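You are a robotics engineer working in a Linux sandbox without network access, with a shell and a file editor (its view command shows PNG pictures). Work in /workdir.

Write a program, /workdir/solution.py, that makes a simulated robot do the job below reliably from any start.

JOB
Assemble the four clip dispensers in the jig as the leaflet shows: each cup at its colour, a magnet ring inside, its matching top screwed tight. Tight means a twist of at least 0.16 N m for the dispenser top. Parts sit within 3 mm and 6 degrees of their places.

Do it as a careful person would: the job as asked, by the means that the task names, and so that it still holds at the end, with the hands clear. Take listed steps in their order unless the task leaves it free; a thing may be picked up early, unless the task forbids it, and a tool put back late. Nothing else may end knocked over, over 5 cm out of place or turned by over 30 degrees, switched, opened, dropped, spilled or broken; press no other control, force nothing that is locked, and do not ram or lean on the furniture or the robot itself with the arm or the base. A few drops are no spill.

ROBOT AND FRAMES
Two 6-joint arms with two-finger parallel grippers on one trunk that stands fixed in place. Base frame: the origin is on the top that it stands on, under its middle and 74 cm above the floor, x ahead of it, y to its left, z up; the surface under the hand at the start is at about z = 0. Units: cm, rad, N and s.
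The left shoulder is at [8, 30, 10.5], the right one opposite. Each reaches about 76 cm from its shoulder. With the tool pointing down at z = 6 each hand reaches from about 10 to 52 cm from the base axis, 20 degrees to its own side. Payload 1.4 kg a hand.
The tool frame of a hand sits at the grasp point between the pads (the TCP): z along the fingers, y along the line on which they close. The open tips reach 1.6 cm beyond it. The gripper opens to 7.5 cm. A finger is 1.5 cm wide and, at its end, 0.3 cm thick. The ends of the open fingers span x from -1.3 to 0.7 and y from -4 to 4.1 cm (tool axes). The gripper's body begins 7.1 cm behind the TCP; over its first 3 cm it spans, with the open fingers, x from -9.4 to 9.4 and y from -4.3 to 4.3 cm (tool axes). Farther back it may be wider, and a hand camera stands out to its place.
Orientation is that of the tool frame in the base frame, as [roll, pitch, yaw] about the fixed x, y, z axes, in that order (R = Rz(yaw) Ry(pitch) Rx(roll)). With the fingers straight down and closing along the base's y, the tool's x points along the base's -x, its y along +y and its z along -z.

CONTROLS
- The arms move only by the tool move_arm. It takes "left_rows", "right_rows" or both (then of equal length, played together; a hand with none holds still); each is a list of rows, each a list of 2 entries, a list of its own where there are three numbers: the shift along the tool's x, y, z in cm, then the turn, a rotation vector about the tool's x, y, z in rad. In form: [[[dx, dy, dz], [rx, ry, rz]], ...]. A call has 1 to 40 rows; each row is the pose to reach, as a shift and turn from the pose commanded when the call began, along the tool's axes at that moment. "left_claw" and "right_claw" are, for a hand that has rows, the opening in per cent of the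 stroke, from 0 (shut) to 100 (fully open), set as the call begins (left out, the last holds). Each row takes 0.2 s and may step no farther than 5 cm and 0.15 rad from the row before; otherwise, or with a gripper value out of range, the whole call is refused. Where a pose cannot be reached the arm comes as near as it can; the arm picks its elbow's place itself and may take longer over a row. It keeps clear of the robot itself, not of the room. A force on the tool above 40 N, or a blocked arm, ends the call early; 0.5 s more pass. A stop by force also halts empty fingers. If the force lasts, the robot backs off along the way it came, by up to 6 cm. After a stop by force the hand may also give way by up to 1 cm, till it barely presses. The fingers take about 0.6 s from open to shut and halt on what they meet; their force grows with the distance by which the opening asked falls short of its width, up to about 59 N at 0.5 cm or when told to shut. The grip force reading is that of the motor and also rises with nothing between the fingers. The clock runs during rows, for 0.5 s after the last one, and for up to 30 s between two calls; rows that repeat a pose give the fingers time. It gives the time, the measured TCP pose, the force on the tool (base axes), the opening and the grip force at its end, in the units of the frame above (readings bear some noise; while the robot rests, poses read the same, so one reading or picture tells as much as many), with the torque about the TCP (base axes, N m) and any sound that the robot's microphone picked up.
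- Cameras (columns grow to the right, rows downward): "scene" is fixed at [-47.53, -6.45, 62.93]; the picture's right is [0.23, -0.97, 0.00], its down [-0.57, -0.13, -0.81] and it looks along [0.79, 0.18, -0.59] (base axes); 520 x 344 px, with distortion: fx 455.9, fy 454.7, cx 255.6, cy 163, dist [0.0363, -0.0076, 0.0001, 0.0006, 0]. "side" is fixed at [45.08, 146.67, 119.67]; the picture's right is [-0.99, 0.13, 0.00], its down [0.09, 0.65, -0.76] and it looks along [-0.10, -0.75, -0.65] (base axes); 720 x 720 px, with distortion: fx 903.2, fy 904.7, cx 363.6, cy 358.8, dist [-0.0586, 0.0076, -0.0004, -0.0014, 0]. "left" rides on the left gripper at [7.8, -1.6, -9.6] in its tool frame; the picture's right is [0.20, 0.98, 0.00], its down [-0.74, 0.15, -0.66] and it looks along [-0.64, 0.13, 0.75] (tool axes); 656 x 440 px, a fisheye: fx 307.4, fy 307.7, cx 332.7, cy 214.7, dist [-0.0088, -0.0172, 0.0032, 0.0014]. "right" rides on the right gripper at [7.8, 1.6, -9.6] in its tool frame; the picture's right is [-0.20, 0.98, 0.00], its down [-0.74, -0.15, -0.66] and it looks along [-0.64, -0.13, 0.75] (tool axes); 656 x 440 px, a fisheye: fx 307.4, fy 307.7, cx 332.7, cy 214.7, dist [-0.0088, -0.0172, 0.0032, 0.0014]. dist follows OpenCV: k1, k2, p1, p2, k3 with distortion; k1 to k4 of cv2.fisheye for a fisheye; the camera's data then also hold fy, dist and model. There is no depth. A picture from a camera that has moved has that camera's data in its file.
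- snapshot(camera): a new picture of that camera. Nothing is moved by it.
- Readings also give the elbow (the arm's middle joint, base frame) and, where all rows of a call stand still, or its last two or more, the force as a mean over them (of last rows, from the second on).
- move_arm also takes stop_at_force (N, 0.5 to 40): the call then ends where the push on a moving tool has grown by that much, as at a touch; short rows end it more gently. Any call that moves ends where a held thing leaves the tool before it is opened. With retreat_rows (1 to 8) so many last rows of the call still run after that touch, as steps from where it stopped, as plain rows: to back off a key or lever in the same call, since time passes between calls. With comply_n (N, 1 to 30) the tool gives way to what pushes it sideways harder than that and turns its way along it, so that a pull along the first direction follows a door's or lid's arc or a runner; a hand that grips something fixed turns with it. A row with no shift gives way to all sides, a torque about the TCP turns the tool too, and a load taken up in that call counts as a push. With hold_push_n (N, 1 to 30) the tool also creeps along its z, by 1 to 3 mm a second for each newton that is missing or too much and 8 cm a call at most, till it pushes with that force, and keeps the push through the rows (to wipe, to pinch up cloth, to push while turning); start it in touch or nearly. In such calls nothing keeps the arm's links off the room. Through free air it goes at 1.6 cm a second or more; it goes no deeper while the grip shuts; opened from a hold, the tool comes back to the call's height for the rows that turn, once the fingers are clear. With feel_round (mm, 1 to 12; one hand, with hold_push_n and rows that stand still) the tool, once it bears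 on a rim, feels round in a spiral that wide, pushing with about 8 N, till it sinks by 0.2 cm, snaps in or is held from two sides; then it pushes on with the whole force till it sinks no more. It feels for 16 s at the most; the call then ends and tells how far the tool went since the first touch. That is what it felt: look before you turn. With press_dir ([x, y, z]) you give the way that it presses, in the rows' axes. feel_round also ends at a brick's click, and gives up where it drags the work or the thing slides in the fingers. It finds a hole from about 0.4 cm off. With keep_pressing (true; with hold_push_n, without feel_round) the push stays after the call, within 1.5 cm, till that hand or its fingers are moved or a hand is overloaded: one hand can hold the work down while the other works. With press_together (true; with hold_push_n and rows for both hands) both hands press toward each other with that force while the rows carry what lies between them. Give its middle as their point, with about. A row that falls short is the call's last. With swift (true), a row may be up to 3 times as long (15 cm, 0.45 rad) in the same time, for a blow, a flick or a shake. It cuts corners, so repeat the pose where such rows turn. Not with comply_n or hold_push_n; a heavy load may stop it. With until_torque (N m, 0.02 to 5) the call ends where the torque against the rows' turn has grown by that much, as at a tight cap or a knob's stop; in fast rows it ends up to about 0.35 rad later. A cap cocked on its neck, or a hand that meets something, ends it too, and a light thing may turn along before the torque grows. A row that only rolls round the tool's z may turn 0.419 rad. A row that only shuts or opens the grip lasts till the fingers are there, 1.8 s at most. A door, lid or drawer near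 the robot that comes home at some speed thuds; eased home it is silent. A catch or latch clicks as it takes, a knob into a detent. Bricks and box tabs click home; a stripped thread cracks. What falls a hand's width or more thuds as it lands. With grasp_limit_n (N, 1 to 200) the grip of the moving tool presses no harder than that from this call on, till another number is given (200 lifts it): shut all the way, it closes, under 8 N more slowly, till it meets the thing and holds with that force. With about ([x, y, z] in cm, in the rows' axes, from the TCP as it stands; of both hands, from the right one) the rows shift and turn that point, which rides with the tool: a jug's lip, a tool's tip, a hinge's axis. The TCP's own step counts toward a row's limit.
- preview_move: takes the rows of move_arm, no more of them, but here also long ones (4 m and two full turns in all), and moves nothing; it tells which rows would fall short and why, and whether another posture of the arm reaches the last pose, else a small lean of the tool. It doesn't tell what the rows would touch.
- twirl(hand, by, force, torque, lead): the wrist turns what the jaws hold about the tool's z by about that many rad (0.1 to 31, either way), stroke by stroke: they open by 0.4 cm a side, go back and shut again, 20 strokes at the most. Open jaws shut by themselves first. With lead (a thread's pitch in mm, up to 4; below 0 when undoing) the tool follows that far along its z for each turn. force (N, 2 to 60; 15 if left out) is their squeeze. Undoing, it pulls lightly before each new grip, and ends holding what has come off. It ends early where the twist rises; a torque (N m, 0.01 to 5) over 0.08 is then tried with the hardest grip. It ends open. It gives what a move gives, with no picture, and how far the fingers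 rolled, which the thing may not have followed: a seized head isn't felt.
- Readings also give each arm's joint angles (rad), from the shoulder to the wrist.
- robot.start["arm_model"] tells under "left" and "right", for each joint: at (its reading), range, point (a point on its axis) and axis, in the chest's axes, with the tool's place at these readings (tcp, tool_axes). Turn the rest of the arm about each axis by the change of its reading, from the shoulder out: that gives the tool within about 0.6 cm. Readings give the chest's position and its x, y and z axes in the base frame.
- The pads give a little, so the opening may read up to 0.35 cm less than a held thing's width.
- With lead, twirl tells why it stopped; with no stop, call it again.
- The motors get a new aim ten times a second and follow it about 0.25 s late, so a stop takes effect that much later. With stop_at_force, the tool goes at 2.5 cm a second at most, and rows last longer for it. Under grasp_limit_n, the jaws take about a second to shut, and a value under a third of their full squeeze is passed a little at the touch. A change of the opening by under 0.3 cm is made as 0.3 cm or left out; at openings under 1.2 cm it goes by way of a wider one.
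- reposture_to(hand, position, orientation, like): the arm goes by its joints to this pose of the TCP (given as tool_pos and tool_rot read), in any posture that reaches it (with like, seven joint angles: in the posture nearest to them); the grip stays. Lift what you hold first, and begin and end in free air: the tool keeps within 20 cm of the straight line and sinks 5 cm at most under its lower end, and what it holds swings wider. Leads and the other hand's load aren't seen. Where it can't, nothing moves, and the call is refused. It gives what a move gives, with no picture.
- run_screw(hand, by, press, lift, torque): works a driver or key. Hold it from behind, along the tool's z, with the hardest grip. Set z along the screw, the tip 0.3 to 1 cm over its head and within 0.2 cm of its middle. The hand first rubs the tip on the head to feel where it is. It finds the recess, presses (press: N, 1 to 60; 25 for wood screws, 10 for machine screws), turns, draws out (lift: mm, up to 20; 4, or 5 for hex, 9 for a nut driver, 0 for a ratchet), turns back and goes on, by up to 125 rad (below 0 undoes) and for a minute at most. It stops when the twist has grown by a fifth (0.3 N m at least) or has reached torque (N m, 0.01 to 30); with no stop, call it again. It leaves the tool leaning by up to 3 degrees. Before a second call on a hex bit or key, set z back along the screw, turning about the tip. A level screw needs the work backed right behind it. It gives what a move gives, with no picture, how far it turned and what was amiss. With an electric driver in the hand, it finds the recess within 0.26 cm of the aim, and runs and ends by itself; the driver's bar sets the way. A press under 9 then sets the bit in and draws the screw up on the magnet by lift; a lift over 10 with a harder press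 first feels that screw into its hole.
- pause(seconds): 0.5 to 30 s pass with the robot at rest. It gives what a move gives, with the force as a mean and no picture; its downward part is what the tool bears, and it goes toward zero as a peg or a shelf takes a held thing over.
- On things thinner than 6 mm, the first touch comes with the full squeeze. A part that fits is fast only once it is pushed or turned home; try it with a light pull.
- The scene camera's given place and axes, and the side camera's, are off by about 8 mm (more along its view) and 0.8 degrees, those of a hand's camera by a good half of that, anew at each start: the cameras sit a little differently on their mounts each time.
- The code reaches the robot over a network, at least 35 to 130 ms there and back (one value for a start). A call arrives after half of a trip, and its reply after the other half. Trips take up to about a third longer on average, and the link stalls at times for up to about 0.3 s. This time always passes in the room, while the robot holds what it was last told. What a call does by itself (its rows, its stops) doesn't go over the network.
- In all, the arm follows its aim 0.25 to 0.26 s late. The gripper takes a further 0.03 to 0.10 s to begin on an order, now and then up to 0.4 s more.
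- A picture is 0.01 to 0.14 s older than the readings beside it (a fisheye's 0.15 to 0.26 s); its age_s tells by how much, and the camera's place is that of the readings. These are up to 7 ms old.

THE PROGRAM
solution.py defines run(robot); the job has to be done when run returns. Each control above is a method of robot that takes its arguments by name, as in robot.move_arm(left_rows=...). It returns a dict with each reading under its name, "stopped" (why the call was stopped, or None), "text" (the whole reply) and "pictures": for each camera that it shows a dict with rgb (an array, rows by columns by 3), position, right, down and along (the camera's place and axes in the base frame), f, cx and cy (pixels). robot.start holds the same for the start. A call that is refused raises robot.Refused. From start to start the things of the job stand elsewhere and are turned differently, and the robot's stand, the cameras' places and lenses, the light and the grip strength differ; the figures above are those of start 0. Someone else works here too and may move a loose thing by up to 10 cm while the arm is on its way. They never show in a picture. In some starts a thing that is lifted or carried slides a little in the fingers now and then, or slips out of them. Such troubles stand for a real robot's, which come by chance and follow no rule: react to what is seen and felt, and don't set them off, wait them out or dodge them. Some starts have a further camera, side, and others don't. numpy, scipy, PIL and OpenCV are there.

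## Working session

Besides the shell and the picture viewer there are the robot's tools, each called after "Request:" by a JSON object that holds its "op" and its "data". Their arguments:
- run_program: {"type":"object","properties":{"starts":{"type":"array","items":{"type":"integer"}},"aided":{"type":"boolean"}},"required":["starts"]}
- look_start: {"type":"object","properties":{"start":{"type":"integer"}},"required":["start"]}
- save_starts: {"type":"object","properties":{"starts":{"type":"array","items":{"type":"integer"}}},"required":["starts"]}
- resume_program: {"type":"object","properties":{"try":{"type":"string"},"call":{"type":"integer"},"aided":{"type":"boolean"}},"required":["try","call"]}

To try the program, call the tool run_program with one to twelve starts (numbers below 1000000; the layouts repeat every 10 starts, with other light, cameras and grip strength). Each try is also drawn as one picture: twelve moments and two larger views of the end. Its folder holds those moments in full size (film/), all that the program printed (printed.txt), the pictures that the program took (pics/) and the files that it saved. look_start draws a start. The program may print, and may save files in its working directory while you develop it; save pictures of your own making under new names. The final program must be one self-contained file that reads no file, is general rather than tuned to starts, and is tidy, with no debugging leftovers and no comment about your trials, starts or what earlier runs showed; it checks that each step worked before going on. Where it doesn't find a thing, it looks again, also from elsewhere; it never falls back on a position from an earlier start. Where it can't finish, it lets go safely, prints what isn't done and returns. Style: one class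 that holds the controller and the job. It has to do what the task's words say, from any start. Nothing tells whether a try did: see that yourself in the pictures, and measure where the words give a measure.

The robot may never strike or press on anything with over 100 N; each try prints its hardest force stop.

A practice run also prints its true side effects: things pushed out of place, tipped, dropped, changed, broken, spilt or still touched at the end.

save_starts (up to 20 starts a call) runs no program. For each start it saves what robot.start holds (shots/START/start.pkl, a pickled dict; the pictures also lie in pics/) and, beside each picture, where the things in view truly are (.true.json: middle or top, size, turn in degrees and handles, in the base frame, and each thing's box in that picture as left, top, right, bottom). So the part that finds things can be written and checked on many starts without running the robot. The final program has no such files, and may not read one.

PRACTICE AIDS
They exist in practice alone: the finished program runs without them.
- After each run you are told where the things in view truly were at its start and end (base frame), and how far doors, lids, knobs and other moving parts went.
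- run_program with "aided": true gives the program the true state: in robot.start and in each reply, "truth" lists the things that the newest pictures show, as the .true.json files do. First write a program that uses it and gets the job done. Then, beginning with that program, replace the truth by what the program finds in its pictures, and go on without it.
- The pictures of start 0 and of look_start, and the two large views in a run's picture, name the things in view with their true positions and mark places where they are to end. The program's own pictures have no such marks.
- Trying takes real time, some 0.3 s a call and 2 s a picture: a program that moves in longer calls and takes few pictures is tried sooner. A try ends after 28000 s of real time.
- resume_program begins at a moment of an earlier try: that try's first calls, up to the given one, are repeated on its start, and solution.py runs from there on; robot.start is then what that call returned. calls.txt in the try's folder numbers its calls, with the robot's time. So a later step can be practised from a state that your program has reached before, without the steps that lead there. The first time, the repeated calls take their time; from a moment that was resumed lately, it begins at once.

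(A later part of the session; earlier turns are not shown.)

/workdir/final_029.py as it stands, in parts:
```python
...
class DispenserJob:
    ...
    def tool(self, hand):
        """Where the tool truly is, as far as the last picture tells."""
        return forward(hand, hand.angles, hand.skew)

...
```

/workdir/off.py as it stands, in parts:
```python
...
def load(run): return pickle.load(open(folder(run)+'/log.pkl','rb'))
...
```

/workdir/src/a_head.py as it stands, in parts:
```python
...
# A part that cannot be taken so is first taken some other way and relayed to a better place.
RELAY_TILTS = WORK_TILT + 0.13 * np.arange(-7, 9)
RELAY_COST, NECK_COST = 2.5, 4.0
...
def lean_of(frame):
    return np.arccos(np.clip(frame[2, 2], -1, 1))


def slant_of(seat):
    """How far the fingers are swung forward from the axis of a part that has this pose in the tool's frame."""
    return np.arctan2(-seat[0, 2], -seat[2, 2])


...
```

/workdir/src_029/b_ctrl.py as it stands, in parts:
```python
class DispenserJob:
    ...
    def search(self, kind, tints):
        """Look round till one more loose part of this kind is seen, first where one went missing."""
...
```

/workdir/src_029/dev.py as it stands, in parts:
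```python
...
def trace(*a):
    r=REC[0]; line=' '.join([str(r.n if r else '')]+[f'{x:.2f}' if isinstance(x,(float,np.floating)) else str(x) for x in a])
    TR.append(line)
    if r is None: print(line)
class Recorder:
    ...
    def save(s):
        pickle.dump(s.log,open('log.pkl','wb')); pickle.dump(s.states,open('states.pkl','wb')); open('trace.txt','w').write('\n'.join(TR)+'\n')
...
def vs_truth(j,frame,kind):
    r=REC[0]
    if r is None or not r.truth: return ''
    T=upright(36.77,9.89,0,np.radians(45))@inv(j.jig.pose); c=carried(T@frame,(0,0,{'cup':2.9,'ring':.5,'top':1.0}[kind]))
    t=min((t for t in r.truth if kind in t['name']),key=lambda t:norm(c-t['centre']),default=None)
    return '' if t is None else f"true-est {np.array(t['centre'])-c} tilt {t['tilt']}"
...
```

```bash
cd /workdir && sed -i 's/np.arange(-7, 9)/np.arange(-7, 8)/' src/a_head.py && cat > src/neck.py <<'E'
class Neck(DispenserJob):
    necked=set()
    def open_steps(self): return [st for st in super().open_steps() if st[0]=='cup']
    def grasps(self,hand,part,tilts):
        G=list(super().grasps(hand,part,tilts))
        if part.kind=='cup' and part.tint not in self.necked and len(tilts)>1 and not self.left.held:
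            want={'red':1.03,'blue':1.03,'green':0.77,'yellow':0.9}[part.tint]
            for g in G:
                g.cost+=-20+10*abs(g.tilt-want) if g.hold=='neck' else 0
        return G
    def take_up(self,hand,part):
        self.necked.add(part.tint); super().take_up(hand,part); L=hand.held
        trace(' held',part.hold,L.seen,'slant',deg(slant_of(L.pose)),'lean',deg(lean_of(self.tool(hand)@L.pose)),vs_truth(self,self.tool(hand)@L.pose,'cup'))
def run(robot):
    rec=Recorder(robot); t0=time.time(); j=Neck(rec)
    try:
        j.run()
    except Exception:
        trace(traceback.format_exc()[-700:]); print(traceback.format_exc()[-300:])
    finally:
        trace('real',time.time()-t0,'cpu',time.process_time(),'sim',j.reply['t']); rec.save()
E
./mk neck
```

```text
(no output)
```

Request:
{"op": "run_program", "data": {"starts": [185,103,106,107,102,108], "aided": true}}

```text
start 185: the program ran to its end; ended at 843 s after 517 calls; force stops 0; side effects: none; picture: runs/030_start185/film.png
truly, at the start (base frame, cm): dispenser cup middle [56.4, 41.5, 2.9], turned -175.0 degrees; magnet ring middle [42.7, 30.2, 0.5], turned -19.0 degrees; dispenser cup middle [61.6, 25.2, 2.9], turned -133.0 degrees; magnet ring middle [28.8, 20.3, 0.5], turned -70.0 degrees; dispenser cup middle [53.2, 26.8, 2.9], turned -155.0 degrees; magnet ring middle [34.9, 24.5, 0.5], turned -66.0 degrees; dispenser cup middle [49.2, 33.2, 2.9], turned -133.0 degrees; magnet ring middle [26.5, 11.0, 0.5], turned -16.0 degrees; dispenser top middle [27.7, -18.3, 1.0], turned -40.0 degrees; dispenser top middle [12.4, 8.4, 1.0], turned -56.0 degrees; dispenser top middle [22.1, -7.6, 1.0], turned -20.0 degrees; dispenser top middle [10.4, -6.3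, 1.0], turned -58.0 degrees; leaflet middle [53.1, -3.4, 13.3], turned -131.0 degrees; postal box lid flap middle [55.8, 58.6, 0.2], turned to 0.0 degrees (shut 90.0, open 0.0); postal box left lid wing middle [69.4, 56.9, 0.2], turned to 0.0 degrees (shut 90.0, open 0.0); postal box lid middle [61.9, 64.7, 0.2], turned to 0.0 degrees (shut 90.0, open 0.0)
truly, at the end (base frame, cm): dispenser cup middle [60.5, 42.2, 2.9], turned -155.0 degrees; magnet ring middle [42.7, 30.2, 0.5], turned -19.0 degrees; dispenser cup middle [66.0, 23.5, 2.9], turned -111.0 degrees; magnet ring middle [28.8, 20.3, 0.5], turned -70.0 degrees; dispenser cup middle [45.5, 40.7, 2.9], turned -165.0 degrees; magnet ring middle [34.9, 24.5, 0.5], turned -66.0 degrees; dispenser cup middle [58.8, 31.1, 2.9], turned 59.0 degrees; magnet ring middle [26.5, 11.0, 0.5], turned -16.0 degrees; dispenser top middle [27.7, -18.3, 1.0], turned -40.0 degrees; dispenser top middle [12.4, 8.4, 1.0], turned -56.0 degrees; dispenser top middle [22.1, -7.6, 1.0], turned -20.0 degrees; dispenser top middle [10.4, -6.3, 1.0], turned -58.0 degrees; green lead middle [-17.1, -33.6, 0.2]; postal box lid flap middle [55.8, 58.6, 0.2], turned to 0.0 degrees (shut 90.0, open 0.0)
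truly, parts that move: postal box lid flap turns from 90 (shut) to 0 (open) degrees: 0 at the start, 0 to 0 on the way, 0 at the end; postal box left lid wing turns from 90 (shut) to 0 (open) degrees: 0 at the start, 0 to 0 on the way, 0 at the end; postal box lid turns from 90 (shut) to 0 (open) degrees: 0 at the start, 0 to 0 on the way, 0 at the end; postal box right lid wing turns from 90 (shut) to 0 (open) degrees: 0 at the start, 0 to 0 on the way, 0 at the end; postal box left back ear turns from 90 (shut) to 0 (open) degrees: 0 at the start, 0 to 0 on the way, 0 at the end
Stopped because the fingers missed the cup. Not done: the red dispenser's cup, the blue dispenser's cup, the green dispenser's cup, the yellow dispenser's cup

start 103: the program ran to its end; ended at 1666 s after 1037 calls; force stops 0; side effects: none; picture: runs/030_start103/film.png
truly, at the start (base frame, cm): dispenser cup middle [57.1, 43.9, 2.9], turned -147.0 degrees; magnet ring middle [23.4, 24.2, 0.5], turned -9.0 degrees; dispenser cup middle [55.1, 29.5, 2.9], turned -155.0 degrees; magnet ring middle [32.1, 20.1, 0.5], turned -46.0 degrees; dispenser cup middle [70.8, 22.8, 2.9], turned -121.0 degrees; magnet ring middle [35.5, 24.3, 0.5], turned -55.0 degrees; dispenser cup middle [37.9, 40.1, 2.9], turned -98.0 degrees; magnet ring middle [17.9, 2.3, 0.5], turned -52.0 degrees; dispenser top middle [26.5, -18.8, 1.0], turned -8.0 degrees; dispenser top middle [6.6, 9.3, 1.0], turned -64.0 degrees; dispenser top middle [17.0, -12.4, 1.0], turned -70.0 degrees; dispenser top middle [9.7, -17.1, 1.0], turned -54.0 degrees; leaflet middle [53.7, -2.9, 13.3], turned -154.0 degrees; postal box lid flap middle [55.8, 58.6, 0.2], turned to 0.0 degrees (shut 90.0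, open 0.0); postal box left lid wing middle [69.4, 56.9, 0.2], turned to 0.0 degrees (shut 90.0, open 0.0); postal box lid middle [61.9, 64.7, 0.2], turned to 0.0 degrees (shut 90.0, open 0.0)
truly, at the end (base frame, cm): dispenser cup middle [46.3, 19.4, 3.8], turned -135.0 degrees; magnet ring middle [23.4, 24.2, 0.5], turned -9.0 degrees; dispenser cup middle [40.0, 13.1, 3.8], turned -44.0 degrees; magnet ring middle [32.1, 20.1, 0.5], turned -46.0 degrees; dispenser cup middle [75.1, 23.7, 2.9], turned -95.0 degrees; magnet ring middle [35.5, 24.3, 0.5], turned -55.0 degrees; dispenser cup middle [46.8, 40.7, 2.3], turned 50.0 degrees; magnet ring middle [17.9, 2.3, 0.5], turned -52.0 degrees; dispenser top middle [26.5, -18.8, 1.0], turned -8.0 degrees; dispenser top middle [6.6, 9.3, 1.0], turned -64.0 degrees; dispenser top middle [17.0, -12.4, 1.0], turned -70.0 degrees; dispenser top middle [9.7, -17.1, 1.0], turned -54.0 degrees; green lead middle [-17.1, -33.6, 0.2]; postal box lid flap middle [55.8, 58.6, 0.2], turned to 0.0 degrees (shut 90.0, open 0.0)
truly, parts that move: postal box lid flap turns from 90 (shut) to 0 (open) degrees: 0 at the start, 0 to 0 on the way, 0 at the end; postal box left lid wing turns from 90 (shut) to 0 (open) degrees: 0 at the start, 0 to 0 on the way, 0 at the end; postal box lid turns from 90 (shut) to 0 (open) degrees: 0 at the start, 0 to 0 on the way, 0 at the end; postal box right lid wing turns from 90 (shut) to 0 (open) degrees: 0 at the start, 0 to 0 on the way, 0 at the end; postal box left back ear turns from 90 (shut) to 0 (open) degrees: 0 at the start, 0 to 0 on the way, 0 at the end
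Stopped because the cup is not between the fingers. Not done: the green dispenser's cup, the yellow dispenser's cup

start 106: the program ran to its end; ended at 844 s after 480 calls; force stops 0; side effects: none; picture: runs/030_start106/film.png
truly, at the start (base frame, cm): dispenser cup middle [57.5, 40.1, 2.9], turned -176.0 degrees; magnet ring middle [38.2, 25.1, 0.5], turned -13.0 degrees; dispenser cup middle [54.8, 28.1, 2.9], turned -170.0 degrees; magnet ring middle [31.1, 16.9, 0.5], turned -45.0 degrees; dispenser cup middle [65.3, 32.5, 2.9], turned -132.0 degrees; magnet ring middle [29.0, 22.8, 0.5], turned -59.0 degrees; dispenser cup middle [39.3, 35.0, 2.9], turned -117.0 degrees; magnet ring middle [20.3, 8.3, 0.5], turned -11.0 degrees; dispenser top middle [20.4, -25.8, 1.0], turned -77.0 degrees; dispenser top middle [15.6, 2.4, 1.0], turned -13.0 degrees; dispenser top middle [29.2, -9.0, 1.0], turned -60.0 degrees; dispenser top middle [6.5, 9.5, 1.0], turned -34.0 degrees; leaflet middle [60.9, 2.2, 13.3], turned -149.0 degrees; postal box lid flap middle [55.8, 58.6, 0.2], turned to 0.0 degrees (shut 90.0, open 0.0); postal box left lid wing middle [69.4, 56.9, 0.2], turned to 0.0 degrees (shut 90.0, open 0.0); postal box lid middle [61.9, 64.7, 0.2], turned to 0.0 degrees (shut 90.0, open 0.0)
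truly, at the end (base frame, cm): dispenser cup middle [42.6, 42.9, 2.9], turned -139.0 degrees; magnet ring middle [38.2, 25.1, 0.5], turned -13.0 degrees; dispenser cup middle [58.6, 27.5, 2.9], turned 178.0 degrees; magnet ring middle [31.1, 16.9, 0.5], turned -45.0 degrees; dispenser cup middle [68.4, 31.6, 2.9], turned -103.0 degrees; magnet ring middle [29.0, 22.8, 0.5], turned -59.0 degrees; dispenser cup middle [46.2, 34.1, 2.9], turned -174.0 degrees; magnet ring middle [20.3, 8.3, 0.5], turned -11.0 degrees; dispenser top middle [20.4, -25.8, 1.0], turned -77.0 degrees; dispenser top middle [15.6, 2.4, 1.0], turned -13.0 degrees; dispenser top middle [29.2, -9.0, 1.0], turned -60.0 degrees; dispenser top middle [6.5, 9.5, 1.0], turned -34.0 degrees; green lead middle [-17.1, -33.6, 0.2]; postal box lid flap middle [55.8, 58.6, 0.2], turned to 0.0 degrees (shut 90.0, open 0.0)
truly, parts that move: postal box lid flap turns from 90 (shut) to 0 (open) degrees: 0 at the start, 0 to 0 on the way, 0 at the end; postal box left lid wing turns from 90 (shut) to 0 (open) degrees: 0 at the start, 0 to 0 on the way, 0 at the end; postal box lid turns from 90 (shut) to 0 (open) degrees: 0 at the start, 0 to 0 on the way, 0 at the end; postal box left back ear turns from 90 (shut) to 0 (open) degrees: 0 at the start, 0 to 0 on the way, 0 at the end; postal box right lid wing turns from 90 (shut) to 0 (open) degrees: 0 at the start, 0 to 0 on the way, 0 at the end
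Stopped because the fingers missed the cup. Not done: the red dispenser's cup, the blue dispenser's cup, the green dispenser's cup, the yellow dispenser's cup

start 107: the program ran to its end; ended at 831 s after 505 calls; force stops 0; side effects: none; picture: runs/030_start107/film.png
truly, at the start (base frame, cm): dispenser cup middle [41.1, 41.1, 2.9], turned 179.0 degrees; magnet ring middle [34.4, 26.5, 0.5], turned -51.0 degrees; dispenser cup middle [54.1, 27.1, 2.9], turned -164.0 degrees; magnet ring middle [34.9, 19.6, 0.5], turned -54.0 degrees; dispenser cup middle [65.4, 34.3, 2.9], turned -99.0 degrees; magnet ring middle [26.9, 15.3, 0.5], turned -23.0 degrees; dispenser cup middle [45.5, 32.7, 2.9], turned -166.0 degrees; magnet ring middle [17.7, 19.3, 0.5], turned -64.0 degrees; dispenser top middle [15.8, -17.8, 1.0], turned -21.0 degrees; dispenser top middle [13.3, 2.8, 1.0], turned -16.0 degrees; dispenser top middle [30.2, -8.8, 1.0], turned -62.0 degrees; dispenser top middle [9.1, -10.3, 1.0], turned -41.0 degrees; leaflet middle [55.9, -5.7, 13.3], turned -140.0 degrees; postal box lid flap middle [55.8, 58.6, 0.2], turned to 0.0 degrees (shut 90.0, open 0.0); postal box lid middle [61.9, 64.7, 0.2], turned to 0.0 degrees (shut 90.0, open 0.0)
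truly, at the end (base frame, cm): dispenser cup middle [40.4, 40.1, 2.3], turned 128.0 degrees; magnet ring middle [34.4, 26.5, 0.5], turned -51.0 degrees; dispenser cup middle [63.1, 28.2, 2.9], turned 119.0 degrees; magnet ring middle [34.9, 19.6, 0.5], turned -54.0 degrees; dispenser cup middle [44.1, 44.8, 2.9], turned -66.0 degrees; magnet ring middle [26.9, 15.3, 0.5], turned -23.0 degrees; dispenser cup middle [46.9, 37.1, 2.9], turned -82.0 degrees; magnet ring middle [17.7, 19.3, 0.5], turned -64.0 degrees; dispenser top middle [15.8, -17.8, 1.0], turned -21.0 degrees; dispenser top middle [13.3, 2.8, 1.0], turned -16.0 degrees; dispenser top middle [30.2, -8.8, 1.0], turned -62.0 degrees; dispenser top middle [9.1, -10.3, 1.0], turned -41.0 degrees; green lead middle [-17.1, -33.6, 0.2]; postal box lid flap middle [55.8, 58.6, 0.2], turned to 0.0 degrees (shut 90.0, open 0.0)
truly, parts that move: postal box lid flap turns from 90 (shut) to 0 (open) degrees: 0 at the start, 0 to 0 on the way, 0 at the end; postal box lid turns from 90 (shut) to 0 (open) degrees: 0 at the start, 0 to 0 on the way, 0 at the end; postal box left lid wing turns from 90 (shut) to 0 (open) degrees: 0 at the start, 0 to 0 on the way, 0 at the end; postal box right lid wing turns from 90 (shut) to 0 (open) degrees: 0 at the start, 0 to 0 on the way, 0 at the end; postal box left back ear turns from 90 (shut) to 0 (open) degrees: 0 at the start, 0 to 0 on the way, 0 at the end; postal box back wall turns from 90 (shut) to 0 (open) degrees: -0 at the start, -0 to -0 on the way, -0 at the end
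Stopped because the fingers missed the cup. Not done: the red dispenser's cup, the blue dispenser's cup, the green dispenser's cup, the yellow dispenser's cup

start 102: the program ran to its end; ended at 789 s after 455 calls; force stops 0; side effects: none; picture: runs/030_start102/film.png
truly, at the start (base frame, cm): dispenser cup middle [54.5, 43.5, 2.9], turned -119.0 degrees; magnet ring middle [41.6, 29.3, 0.5], turned -16.0 degrees; dispenser cup middle [54.3, 27.9, 2.9], turned -153.0 degrees; magnet ring middle [33.7, 20.4, 0.5], turned -46.0 degrees; dispenser cup middle [64.4, 27.0, 2.9], turned -149.0 degrees; magnet ring middle [26.2, 16.5, 0.5], turned -32.0 degrees; dispenser cup middle [34.4, 32.7, 2.9], turned -138.0 degrees; magnet ring middle [18.9, 6.9, 0.5], turned -69.0 degrees; dispenser top middle [24.9, -21.7, 1.0], turned -33.0 degrees; dispenser top middle [9.9, 8.8, 1.0], turned -72.0 degrees; dispenser top middle [18.3, -14.1, 1.0], turned -64.0 degrees; dispenser top middle [14.6, -2.7, 1.0], turned -42.0 degrees; leaflet middle [52.7, -0.2, 13.3], turned -128.0 degrees; postal box lid flap middle [55.8, 58.6, 0.2], turned to 0.0 degrees (shut 90.0, open 0.0); postal box left lid wing middle [69.4, 56.9, 0.2], turned to 0.0 degrees (shut 90.0, open 0.0); postal box lid middle [61.9, 64.7, 0.2], turned to 0.0 degrees (shut 90.0, open 0.0)
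truly, at the end (base frame, cm): dispenser cup middle [46.6, 39.3, 2.9], turned -167.0 degrees; magnet ring middle [41.6, 29.3, 0.5], turned -16.0 degrees; dispenser cup middle [55.7, 27.0, 2.9], turned -123.0 degrees; magnet ring middle [33.7, 20.4, 0.5], turned -46.0 degrees; dispenser cup middle [68.7, 25.6, 2.9], turned 147.0 degrees; magnet ring middle [26.2, 16.5, 0.5], turned -32.0 degrees; dispenser cup middle [40.6, 37.2, 2.9], turned 99.0 degrees; magnet ring middle [18.9, 6.9, 0.5], turned -69.0 degrees; dispenser top middle [24.9, -21.7, 1.0], turned -33.0 degrees; dispenser top middle [9.9, 8.8, 1.0], turned -72.0 degrees; dispenser top middle [18.3, -14.1, 1.0], turned -64.0 degrees; dispenser top middle [14.6, -2.7, 1.0], turned -42.0 degrees; green lead middle [-17.1, -33.6, 0.2]; postal box lid flap middle [55.8, 58.6, 0.2], turned to 0.0 degrees (shut 90.0, open 0.0); leaflet middle [52.7, -0.2, 13.3], turned -128.0 degrees
truly, parts that move: postal box lid flap turns from 90 (shut) to 0 (open) degrees: 0 at the start, 0 to 0 on the way, 0 at the end; postal box left lid wing turns from 90 (shut) to 0 (open) degrees: 0 at the start, 0 to 0 on the way, 0 at the end; postal box lid turns from 90 (shut) to 0 (open) degrees: 0 at the start, 0 to 0 on the way, 0 at the end; postal box left back ear turns from 90 (shut) to 0 (open) degrees: 0 at the start, 0 to 0 on the way, 0 at the end; postal box right lid wing turns from 90 (shut) to 0 (open) degrees: 0 at the start, 0 to 0 on the way, 0 at the end
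Stopped because the fingers missed the cup. Not done: the red dispenser's cup, the blue dispenser's cup, the green dispenser's cup, the yellow dispenser's cup

start 108: the program ran to its end; ended at 843 s after 492 calls; force stops 0; side effects: none; picture: runs/030_start108/film.png
truly, at the start (base frame, cm): dispenser cup middle [47.6, 46.6, 2.9], turned -141.0 degrees; magnet ring middle [43.5, 28.1, 0.5], turned -46.0 degrees; dispenser cup middle [56.9, 27.4, 2.9], turned -166.0 degrees; magnet ring middle [30.9, 16.5, 0.5], turned -40.0 degrees; dispenser cup middle [65.1, 36.9, 2.9], turned -159.0 degrees; magnet ring middle [25.9, 12.8, 0.5], turned -56.0 degrees; dispenser cup middle [41.4, 34.9, 2.9], turned -106.0 degrees; magnet ring middle [17.9, 14.1, 0.5], turned -14.0 degrees; dispenser top middle [10.1, -17.7, 1.0], turned -55.0 degrees; dispenser top middle [7.5, 9.6, 1.0], turned -40.0 degrees; dispenser top middle [16.7, 0.8, 1.0], turned -25.0 degrees; dispenser top middle [7.8, -6.8, 1.0], turned -42.0 degrees; postal box lid flap middle [55.8, 58.6, 0.2], turned to 0.0 degrees (shut 90.0, open 0.0); leaflet middle [56.1, -3.6, 13.3], turned -122.0 degrees; postal box left lid wing middle [69.4, 56.9, 0.2], turned to 0.0 degrees (shut 90.0, open 0.0); postal box lid middle [61.9, 64.7, 0.2], turned to 0.0 degrees (shut 90.0, open 0.0)
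truly, at the end (base frame, cm): dispenser cup middle [43.5, 45.3, 2.9], turned -167.0 degrees; magnet ring middle [43.5, 28.1, 0.5], turned -46.0 degrees; dispenser cup middle [39.6, 35.3, 2.9], turned -80.0 degrees; magnet ring middle [30.9, 16.5, 0.5], turned -40.0 degrees; dispenser cup middle [70.2, 37.8, 2.9], turned -174.0 degrees; magnet ring middle [25.9, 12.8, 0.5], turned -56.0 degrees; dispenser cup middle [56.6, 38.3, 2.9], turned 24.0 degrees; magnet ring middle [17.9, 14.1, 0.5], turned -14.0 degrees; dispenser top middle [10.1, -17.7, 1.0], turned -55.0 degrees; dispenser top middle [7.5, 9.6, 1.0], turned -40.0 degrees; dispenser top middle [16.7, 0.8, 1.0], turned -25.0 degrees; dispenser top middle [7.8, -6.8, 1.0], turned -42.0 degrees; postal box lid flap middle [55.8, 58.6, 0.2], turned to 0.0 degrees (shut 90.0, open 0.0)
truly, parts that move: postal box lid flap turns from 90 (shut) to 0 (open) degrees: 0 at the start, 0 to 0 on the way, 0 at the end; postal box left lid wing turns from 90 (shut) to 0 (open) degrees: 0 at the start, 0 to 0 on the way, 0 at the end; postal box lid turns from 90 (shut) to 0 (open) degrees: 0 at the start, 0 to 0 on the way, 0 at the end; postal box left back ear turns from 90 (shut) to 0 (open) degrees: 0 at the start, 0 to 0 on the way, 0 at the end; postal box right lid wing turns from 90 (shut) to 0 (open) degrees: 0 at the start, 0 to 0 on the way, 0 at the end
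Stopped because the fingers missed the cup. Not done: the red dispenser's cup, the blue dispenser's cup, the green dispenser's cup, the yellow dispenser's cup
```

```bash
cd /workdir; grep -v "MARK\|TRUTH\| t \|look\|load" runs/030_start102/trace.txt | cut -c1-170 | sed -n 1,70p; grep -h "closed" runs/030_start*/trace.txt | awk '{print $3}' | sort -n | uniq -c | awk '{printf "%s:%s ",$2,$1}'
```

```text
2 travel left [31. 19. 17.] 9 short -9.42 zmax 17.00
4 travel left [40. 26. 14.] 8 short -11.38 zmax 16.96
6 mount [ 7.86 -1.36 -9.55]
6 travel left [21.  7. 15.] 15 short -9.22 zmax 14.72
8 travel left [42. 33. 16.] 18 short -9.95 zmax 15.84
10 jig [36.54 10.11] 44.44 [270, 247, 276, 0] board [44.64  6.63] -129.84
10   new cup red [54.53 43.55] 60.62 z -0.00 lean 0.01 100 0.99 []
10   new cup blue [54.24 27.9 ] 27.33 z -0.00 lean 0.02 98 0.96 []
10   new cup yellow [34.33 32.93] 42.05 z 0.01 lean 0.01 85 0.97 []
10   new ring black [33.58 20.67] -0.00 z -0.00 lean 0.00 56 1.00 []
10   new ring black [41.59 29.47] -0.00 z -0.00 lean 0.00 54 1.00 []
10   new ring black [26.07 16.78] 0.00 z 0.00 lean 0.00 43 0.90 []
10   new ring black [18.71  7.35] 0.00 z -0.00 lean 0.00 28 0.97 []
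10   new top yellow [14.2  -2.28] -0.00 z 0.00 lean 0.01 66 0.97 []
10   new cup green [63.55 26.43] 25.85 z -0.01 lean 0.01 41 0.61 []
10 travel left [28. 36. 16.] 10 short -6.32 zmax 16.07
11 travel right [ 18. -38.  16.] 22 short -0.12 zmax 19.30
12 travel right [ 24. -24.  15.] 15 short -2.31 zmax 15.99
14 travel right [ 15. -12.  16.] 14 short -2.66 zmax 16.00
16 travel right [20. -2. 16.] 13 short -8.30 zmax 16.00
18 mount [ 7.41  1.81 -9.92]
18 relocate 130 1.00 [-0.81  0.76 -0.09  1.19  0.33 -0.81] [69, 72, 131, 170, 174, 224, 224, 224]
18   new top red [ 24.34 -21.28] -0.00 z -0.01 lean 0.01 66 0.99 []
18   new top green [ 17.82 -13.62] -0.00 z -0.00 lean 0.00 57 0.84 []
18 PICK left cup green [63.55 26.43] yaw -3.54 tilt 44.12 room 1.30 cost -11.55
18 travel right [ 18. -38.  16.] 25 short -1.17 zmax 15.98
19 travel left [59.45 26.68  9.65] 18 short -0.53 zmax 16.05
23  line_up 0 miss [ 0.01  0.26 -0.   -0.38 -0.28 -0.27] h 0.80 rest tilt 1.50 [ 0.    0.81  0.    0.01  0.65 -0.89]
25  line_up 1 miss [ 0.03  0.04 -0.   -1.35 -0.18 -0.27] h 0.79 rest tilt 1.61 [ 0.    0.83  0.   -0.09  0.07 -0.31]
27  at grasp [-0.11  0.   -0.01 -0.81 -0.36 -0.04]
28  closed 4.29 26.10
28 TROUBLE the fingers missed the cup
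33 PICK left cup green [65.48 26.99] yaw -32.89 tilt 44.12 room 1.57 cost -11.17
33 travel left [62.03 29.22  9.65] 10 short -1.09 zmax 9.52
37  line_up 0 miss [ 0.16 -0.41 -0.01 -0.49  0.05 -0.05] h 0.92 rest tilt 1.13 [ 0.    1.16  0.   -0.76 -1.31  0.98]
39  line_up 1 miss [ 0.05 -0.11 -0.    0.72  0.2   0.03] h 1.10 rest tilt 1.17 [ 0.    1.17  0.   -0.24 -0.34  0.27]
41  at grasp [ 0.16 -0.07  0.2   1.06 -0.57  0.1 ]
42  closed 4.33 26.30
42 TROUBLE the fingers missed the cup
47 PICK left cup yellow [34.33 32.93] yaw 5.93 tilt 51.57 room 1.54 cost -11.16
47 travel left [29.77 32.46  9.09] 34 short 0.10 zmax 10.45
51  line_up 0 miss [ 0.13  0.01 -0.02  0.22 -0.84 -0.39] h 0.78 rest tilt 0.72 [ 0.    2.05  0.   -0.5  -0.14 -0.44]
53  at grasp [ 0.17  0.02  0.11  0.28 -1.13 -0.34]
54  closed 4.33 27.00
54 TROUBLE the fingers missed the cup
59 PICK left cup red [54.49 44.12] yaw 16.24 tilt 59.01 room 1.41 cost -10.77
59 travel left [49.7  42.72  8.46] 24 short -0.20 zmax 12.27
63  line_up 0 miss [-0.01 -0.18  0.    0.35 -0.7  -0.3 ] h 0.64 rest tilt 1.08 [ 0.    0.68  0.    0.22 -0.54  0.18]
65  line_up 1 miss [-0.04 -0.06  0.    0.72 -0.53  0.1 ] h 0.63 rest tilt 1.15 [ 0.    0.68  0.    0.21 -0.11  0.21]
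67  at grasp [ 0.01 -0.03  0.15  0.7  -0.8   0.01]
68  closed 6.08 26.30
68 TROUBLE the fingers missed the cup
73   new cup blue [58.09 26.12] 29.81 z -0.08 lean 0.01 37 0.77 [([54.0, 28.0], np.float64(0.74))]
73 PICK left cup green [67.73 26.32] yaw -18.40 tilt 44.12 room 1.33 cost -10.96
73 travel left [63.83 27.62  9.7 ] 26 short -0.20 zmax 9.91
77  line_up 0 miss [-0.2  -0.1   0.01 -0.1   0.07  0.09] h 1.16 rest tilt 0.54 [ 0.    1.02  0.    0.52 -0.28  0.36]
79  line_up 1 miss [-0.16 -0.01  0.01  0.27  0.1  -0.08] h 1.15 rest tilt 0.37 [ 0.    1.02  0.    0.47 -0.07 -0.07]
81  at grasp [-0.16 -0.01 -0.04  0.18  0.19 -0.01]
82  closed 4.29 25.40
82 TROUBLE the fingers missed the cup
87 PICK left cup yellow [34.34 32.76] yaw -39.42 tilt 51.57 room 3.33 cost -10.75
87 travel left [30.8  35.67  9.1 ] 28 short -0.98 zmax 10.14
89 relocate 115 0.61 [ 0.71  0.25  0.77  1.46  1.93 -1.48] [113, 141, 145, 147, 191, 199, 199, 221]
89   new cup blue [54.05 28.09] 22.60 z -0.00 lean 0.02 67 0.99 [([58.0, 26.0], np.float64(0.0))]
89   new cup yellow [30.54 34.48] 10.22 z 0.00 lean 0.02 76 0.88 [([34.0, 33.0], np.float64(0.12))]
89 TROUBLE the cup is no longer where it was
94 relocate 125 0.65 [ 0.2   0.27 -0.01 -0.18  0.1  -0.7 ] [107, 129, 136, 141, 153, 202, 206, 208]
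94 PICK left cup yellow [30.44 34.64] yaw 40.76 tilt 51.57 room 3.33 cost -10.88
94 travel left [26.97 31.64  9.09] 48 short -0.93 zmax 10.73
99  line_up 0 miss [ 0.11  0.1  -0.02 -0.29 -0.48  0.14] h 0.62 rest tilt 0.78 [ 0.    2.01  0.   -0.47  0.42 -0.1 ]
0.00:4 3.59:1 3.60:1 3.61:1 3.62:3 3.63:1 3.64:1 3.66:1 3.70:1 4.28:31 4.29:46 4.30:74 4.31:17 4.33:4 4.35:2 4.67:1 4.83:1 6.08:7 6.09:6 6.10:8 
```

```bash
cd /workdir && cat > t82.py <<'E'
import glob,re,pickle,numpy as np
rows=[]
for d in sorted(glob.glob('runs/030_start*')):
    L=open(d+'/trace.txt').read().split('\n'); log=pickle.load(open(d+'/log.pkl','rb'))
    def truth(n,xy,step):
        while 0<=n<len(log) and not (log[n][0]=='snapshot' and log[n][2].get('truth')): n+=step
        if not 0<=n<len(log): return None
        c=[t for t in log[n][2]['truth'] if t['name']=='dispenser cup']
        return min(c,key=lambda t:np.hypot(*(np.array(t['centre'][:2])-xy)),default=None)
    for l in L:
        if ' PICK ' in l:
            m=re.search(r'\[(.*?)\] yaw (\S+) tilt (\S+) room \S+ cost (\S+)',l); xy=np.array(m[1].split(),float); yaw,tilt,cost=float(m[2]),float(m[3]),float(m[4])
        if 'at grasp' in l: e=np.array(re.search(r'\[(.*?)\]',l)[1].split(),float)
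        if ' closed ' in l:
            n=int(l.split()[0]); w=float(l.split()[2]); a=truth(n,xy,-1); 
            if a is None: continue
            b=truth(n,np.array(a['centre'][:2]),1)
            if b is None: continue
            mis=(a['yaw']-yaw+45)%90-45; dd=np.array(b['centre'][:2])-a['centre'][:2]; u=np.array([np.cos(np.radians(yaw)),np.sin(np.radians(yaw))])
            rows.append((cost<-5,tilt,abs(mis),-e[2],w,dd@u,abs((b['yaw']-yaw+45)%90-45),a['tilt'],b['tilt']))
R=np.array(rows,float); R=R[R[:,7]<3]
print('body',np.unique(R[R[:,0]==0][:,4].round(1),return_counts=True))
N=R[R[:,0]==1]
for lo,hi in ((0,8),(8,16),(16,24),(24,30),(30,35),(35,40),(40,46)):
    s=N[(N[:,2]>=lo)&(N[:,2]<hi)]; a=s[abs(s[:,4]-4.3)<.1]
    print(lo,hi,len(s),dict(zip(*[x.tolist() for x in np.unique(s[:,4].round(1),return_counts=True)])),'push',np.percentile(a[:,5],[10,50,90]).round(1) if len(a) else '', 'mis after',np.median(a[:,6]).round(0) if len(a) else '','tipped',(s[:,8]>5).sum())
print('neck hits (tilt, mis, dz)'); print(N[abs(N[:,4]-3.65)<.1][:,1:4].round(2))
print('dz of misses',np.percentile(N[abs(N[:,4]-4.3)<.1][:,3],[5,50,90,99]))
E
python3 t82.py; grep -h "closed" runs/028_start16[0-3]/trace.txt | awk '{print $3}' | sort -n | uniq -c | awk '{printf "%s:%s ",$2,$1}'; grep -h " held " runs/030_start*/trace.txt | cut -c1-130 | head -30
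```

```text
body (array([4.3, 4.4]), array([18,  2]))
0 8 33 {4.3: 33} push [-0.   0.   0.1] mis after 1.0 tipped 0
8 16 39 {3.6: 2, 4.3: 37} push [0.6 0.7 0.9] mis after 1.0 tipped 0
16 24 14 {4.3: 14} push [0.8 1.  1.2] mis after 1.0 tipped 0
24 30 39 {4.3: 39} push [1.3 1.7 1.9] mis after 1.0 tipped 0
30 35 28 {4.3: 28} push [1.4 1.8 1.9] mis after 1.0 tipped 0
35 40 4 {0.0: 1, 4.3: 3} push [1.8 2.  2.1] mis after 1.0 tipped 0
40 46 34 {0.0: 3, 3.6: 6, 3.7: 2, 4.7: 1, 4.8: 1, 6.1: 21} push  mis after  tipped 0
neck hits (tilt, mis, dz)
[[ 5.901e+01  4.483e+01  1.000e-01]
 [ 5.901e+01  4.336e+01  1.800e-01]
 [ 5.901e+01  4.492e+01  2.300e-01]
 [ 5.901e+01  4.102e+01  3.000e-02]
 [ 5.157e+01  4.424e+01  1.500e-01]
 [ 5.157e+01  1.226e+01  5.900e-01]
 [ 4.412e+01  1.397e+01 -6.000e-02]
 [ 5.901e+01  4.386e+01  1.500e-01]
 [ 5.901e+01  4.441e+01  1.100e-01]
 [ 4.412e+01  4.498e+01  3.000e-01]]
dz of misses [-0.1835 -0.035   0.1     0.1847]
2.99:1 3.01:3 3.02:1 3.04:2 3.06:2 3.07:1 3.08:3 3.09:1 3.10:2 4.33:1 4.35:11 4.36:14 4.49:7 4.50:3 4.51:6 4.53:4 4.54:4 4.55:3 4.56:1 4.57:2 4.58:5 4.60:12 4.61:6 4.62:2 386      held [5.33 0.1  3.32] true-est [-0.18 -0.34  0.06] tilt 0
386  held neck True slant 54.78 lean 4.69 true-est [-0.18 -0.34  0.06] tilt 0
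388      held [5.43 0.12 3.28] true-est [-0.3  -0.02 -0.03] tilt 6
65      held [5.29 0.08 3.33] true-est [-0.32  0.8   0.17] tilt 1
65  held neck True slant 53.59 lean 5.25 true-est [-0.32  0.8   0.17] tilt 1
67      held [5.41 0.01 3.61] true-est [0.08 0.12 0.62] tilt 8
241      held [0.14 0.01 3.85] true-est [-0.13  0.4  -0.14] tilt 1
241  held cup True slant 6.70 lean 0.71 true-est [-0.13  0.4  -0.14] tilt 1
243      held [0.16 0.   3.86] true-est [ 0.07 -0.05  0.01] tilt 1
245      held [ 0.15 -0.01  3.86] true-est [-0.05 -0.01 -0.19] tilt 1
247      held [0.4  0.03 3.78] true-est [ 0.18 -0.18 -0.03] tilt 2
426      held [5.25 0.08 3.69] true-est [-0.49  0.85  0.25] tilt 1
426  held neck True slant 56.60 lean 2.03 true-est [-0.49  0.85  0.25] tilt 1
428      held [5.27 0.08 3.69] true-est [-0.13 -0.21  0.42] tilt 5
575      held [-0.01  0.04  3.75] true-est [ 0.19  0.03 -0.12] tilt 0
575  held cup True slant 5.18 lean 2.00 true-est [ 0.19  0.03 -0.12] tilt 0
577      held [-0.02  0.04  3.75] true-est [ 0.16 -0.05 -0.06] tilt 2
579      held [-0.    0.02  3.76] true-est [ 0.11 -0.11 -0.06] tilt 2
581      held [0.01 0.01 3.77] true-est [ 0.15 -0.12 -0.03] tilt 1
583      held [ 0.08 -0.    3.79] true-est [ 0.12 -0.12 -0.04] tilt 3
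201      held [5.   0.   3.68] true-est [-0.62 -0.1  -0.05] tilt 0
201  held neck False slant 60.34 lean 0.33 true-est [-0.62 -0.1  -0.05] tilt 0
203      held [5.   0.   3.68] true-est [-0.05 -0.13  0.12] tilt 2
205      held [5.   0.   3.68] true-est [-0.44 -0.3  -0.08] tilt 2
446      held [5.28 0.05 3.66] true-est [ 0.01  0.33 -0.04] tilt 1
446  held neck True slant 53.45 lean 0.97 true-est [ 0.01  0.33 -0.04] tilt 1
448      held [5.3  0.09 3.65] true-est [-0.28  0.17  0.16] tilt 2
313      held [4.66 0.17 4.68] true-est [ 0.03 -0.11  0.03] tilt 0
313  held neck True slant 49.90 lean 1.96 true-est [ 0.03 -0.11  0.03] tilt 0
315      held [4.62 0.2  4.66] true-est [-0.03 -0.05  0.07] tilt 4
```

```bash
cd /workdir; cat > t83.py <<'E'
import glob,pickle,numpy as np
rest={'dispenser cup':2.9,'magnet ring':.5,'dispenser top':1.0}
for d in sorted(glob.glob('runs/01[9]_start*')+glob.glob('runs/02[1-7]_start*')):
    try: log=pickle.load(open(d+'/log.pkl','rb'))
    except Exception: continue
    known=[]; closes=[]; out=[]
    for i,(n,kw,r) in enumerate(log):
        for h in ('left','right'):
            if n=='move_arm' and r.get(h+'_tool_pos') and r[h+'_tool_pos'][2]<6: closes.append((i,np.array(r[h+'_tool_pos'][:2])))
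        for t in r.get('truth') or []:
            if t['name'] not in rest or abs(t['centre'][2]-rest[t['name']])>.15: continue
            p=np.array(t['centre'][:2])
            if any(k==t['name'] and np.hypot(*(p-q))<1.5 for k,q,_ in known): continue
            if i>0:
                now=[np.array(u['centre'][:2]) for u in r['truth'] if u['name']==t['name']]
                old=[q for k,q,_ in known if k==t['name'] and np.hypot(*(p-q))<10.3 and all(np.hypot(*(q-u))>1 for u in now) and not any(np.hypot(*(q-c))<3.5 for j,c in closes if j<i-3)]
                if old and not any(np.hypot(*(p-c))<4 for j,c in closes): out.append((t['name'][-4:],old[0],p))
            known.append((t['name'],p,i))
    for k,a,b in out: print(d[5:],k,a,b,f'moved {np.hypot(*(a-b)):.1f} from shoulder {np.hypot(*(a-(8,30))):.0f} -> {np.hypot(*(b-(8,30))):.0f}')
E
timeout 570 python3 t83.py
```

```text
019_start4  cup [46.1 43.6] [43.8 48.3] moved 5.2 from shoulder 40 -> 40
019_start8 ring [43.5 28.1] [37.  30.6] moved 7.0 from shoulder 36 -> 29
022_start4  cup [58.7 19.9] [63.5 27.3] moved 8.8 from shoulder 52 -> 56
023_start103  cup [55.1 29.5] [58.3 29.6] moved 3.2 from shoulder 47 -> 50
023_start103  cup [55.1 29.5] [64.6 29.7] moved 9.5 from shoulder 47 -> 57
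023_start106  top [ 20.4 -25.8] [ 21.6 -31.7] moved 6.0 from shoulder 57 -> 63
024_start114  cup [34.4 39.7] [37.7 35.8] moved 5.1 from shoulder 28 -> 30
024_start119  cup [62.8 36.4] [63.3 30.8] moved 5.6 from shoulder 55 -> 55
025_start121  cup [54.6 15.8] [51.1  8.8] moved 7.8 from shoulder 49 -> 48
025_start122  cup [54.3 27.9] [55.2 30.7] moved 2.9 from shoulder 46 -> 47
025_start122  cup [54.3 27.9] [57.2 37.1] moved 9.6 from shoulder 46 -> 50
025_start126  cup [54.8 28.1] [58.8 23.6] moved 6.0 from shoulder 47 -> 51
025_start128 ring [30.9 16.5] [35.5 24.7] moved 9.4 from shoulder 27 -> 28
025_start129  cup [42.6 40.8] [39.6 47.8] moved 7.6 from shoulder 36 -> 36
026_start145 ring [42.7 30.2] [42.1 37.3] moved 7.1 from shoulder 35 -> 35
027_start150 ring [32.5 17.2] [29.5 22.9] moved 6.4 from shoulder 28 -> 23
027_start151  cup [37.7 26.7] [38.2 28.3] moved 1.7 from shoulder 30 -> 30
027_start152 ring [26.2 16.5] [25.  17.6] moved 1.6 from shoulder 23 -> 21
027_start158  cup [41.4 34.9] [49.  35.6] moved 7.6 from shoulder 34 -> 41
```

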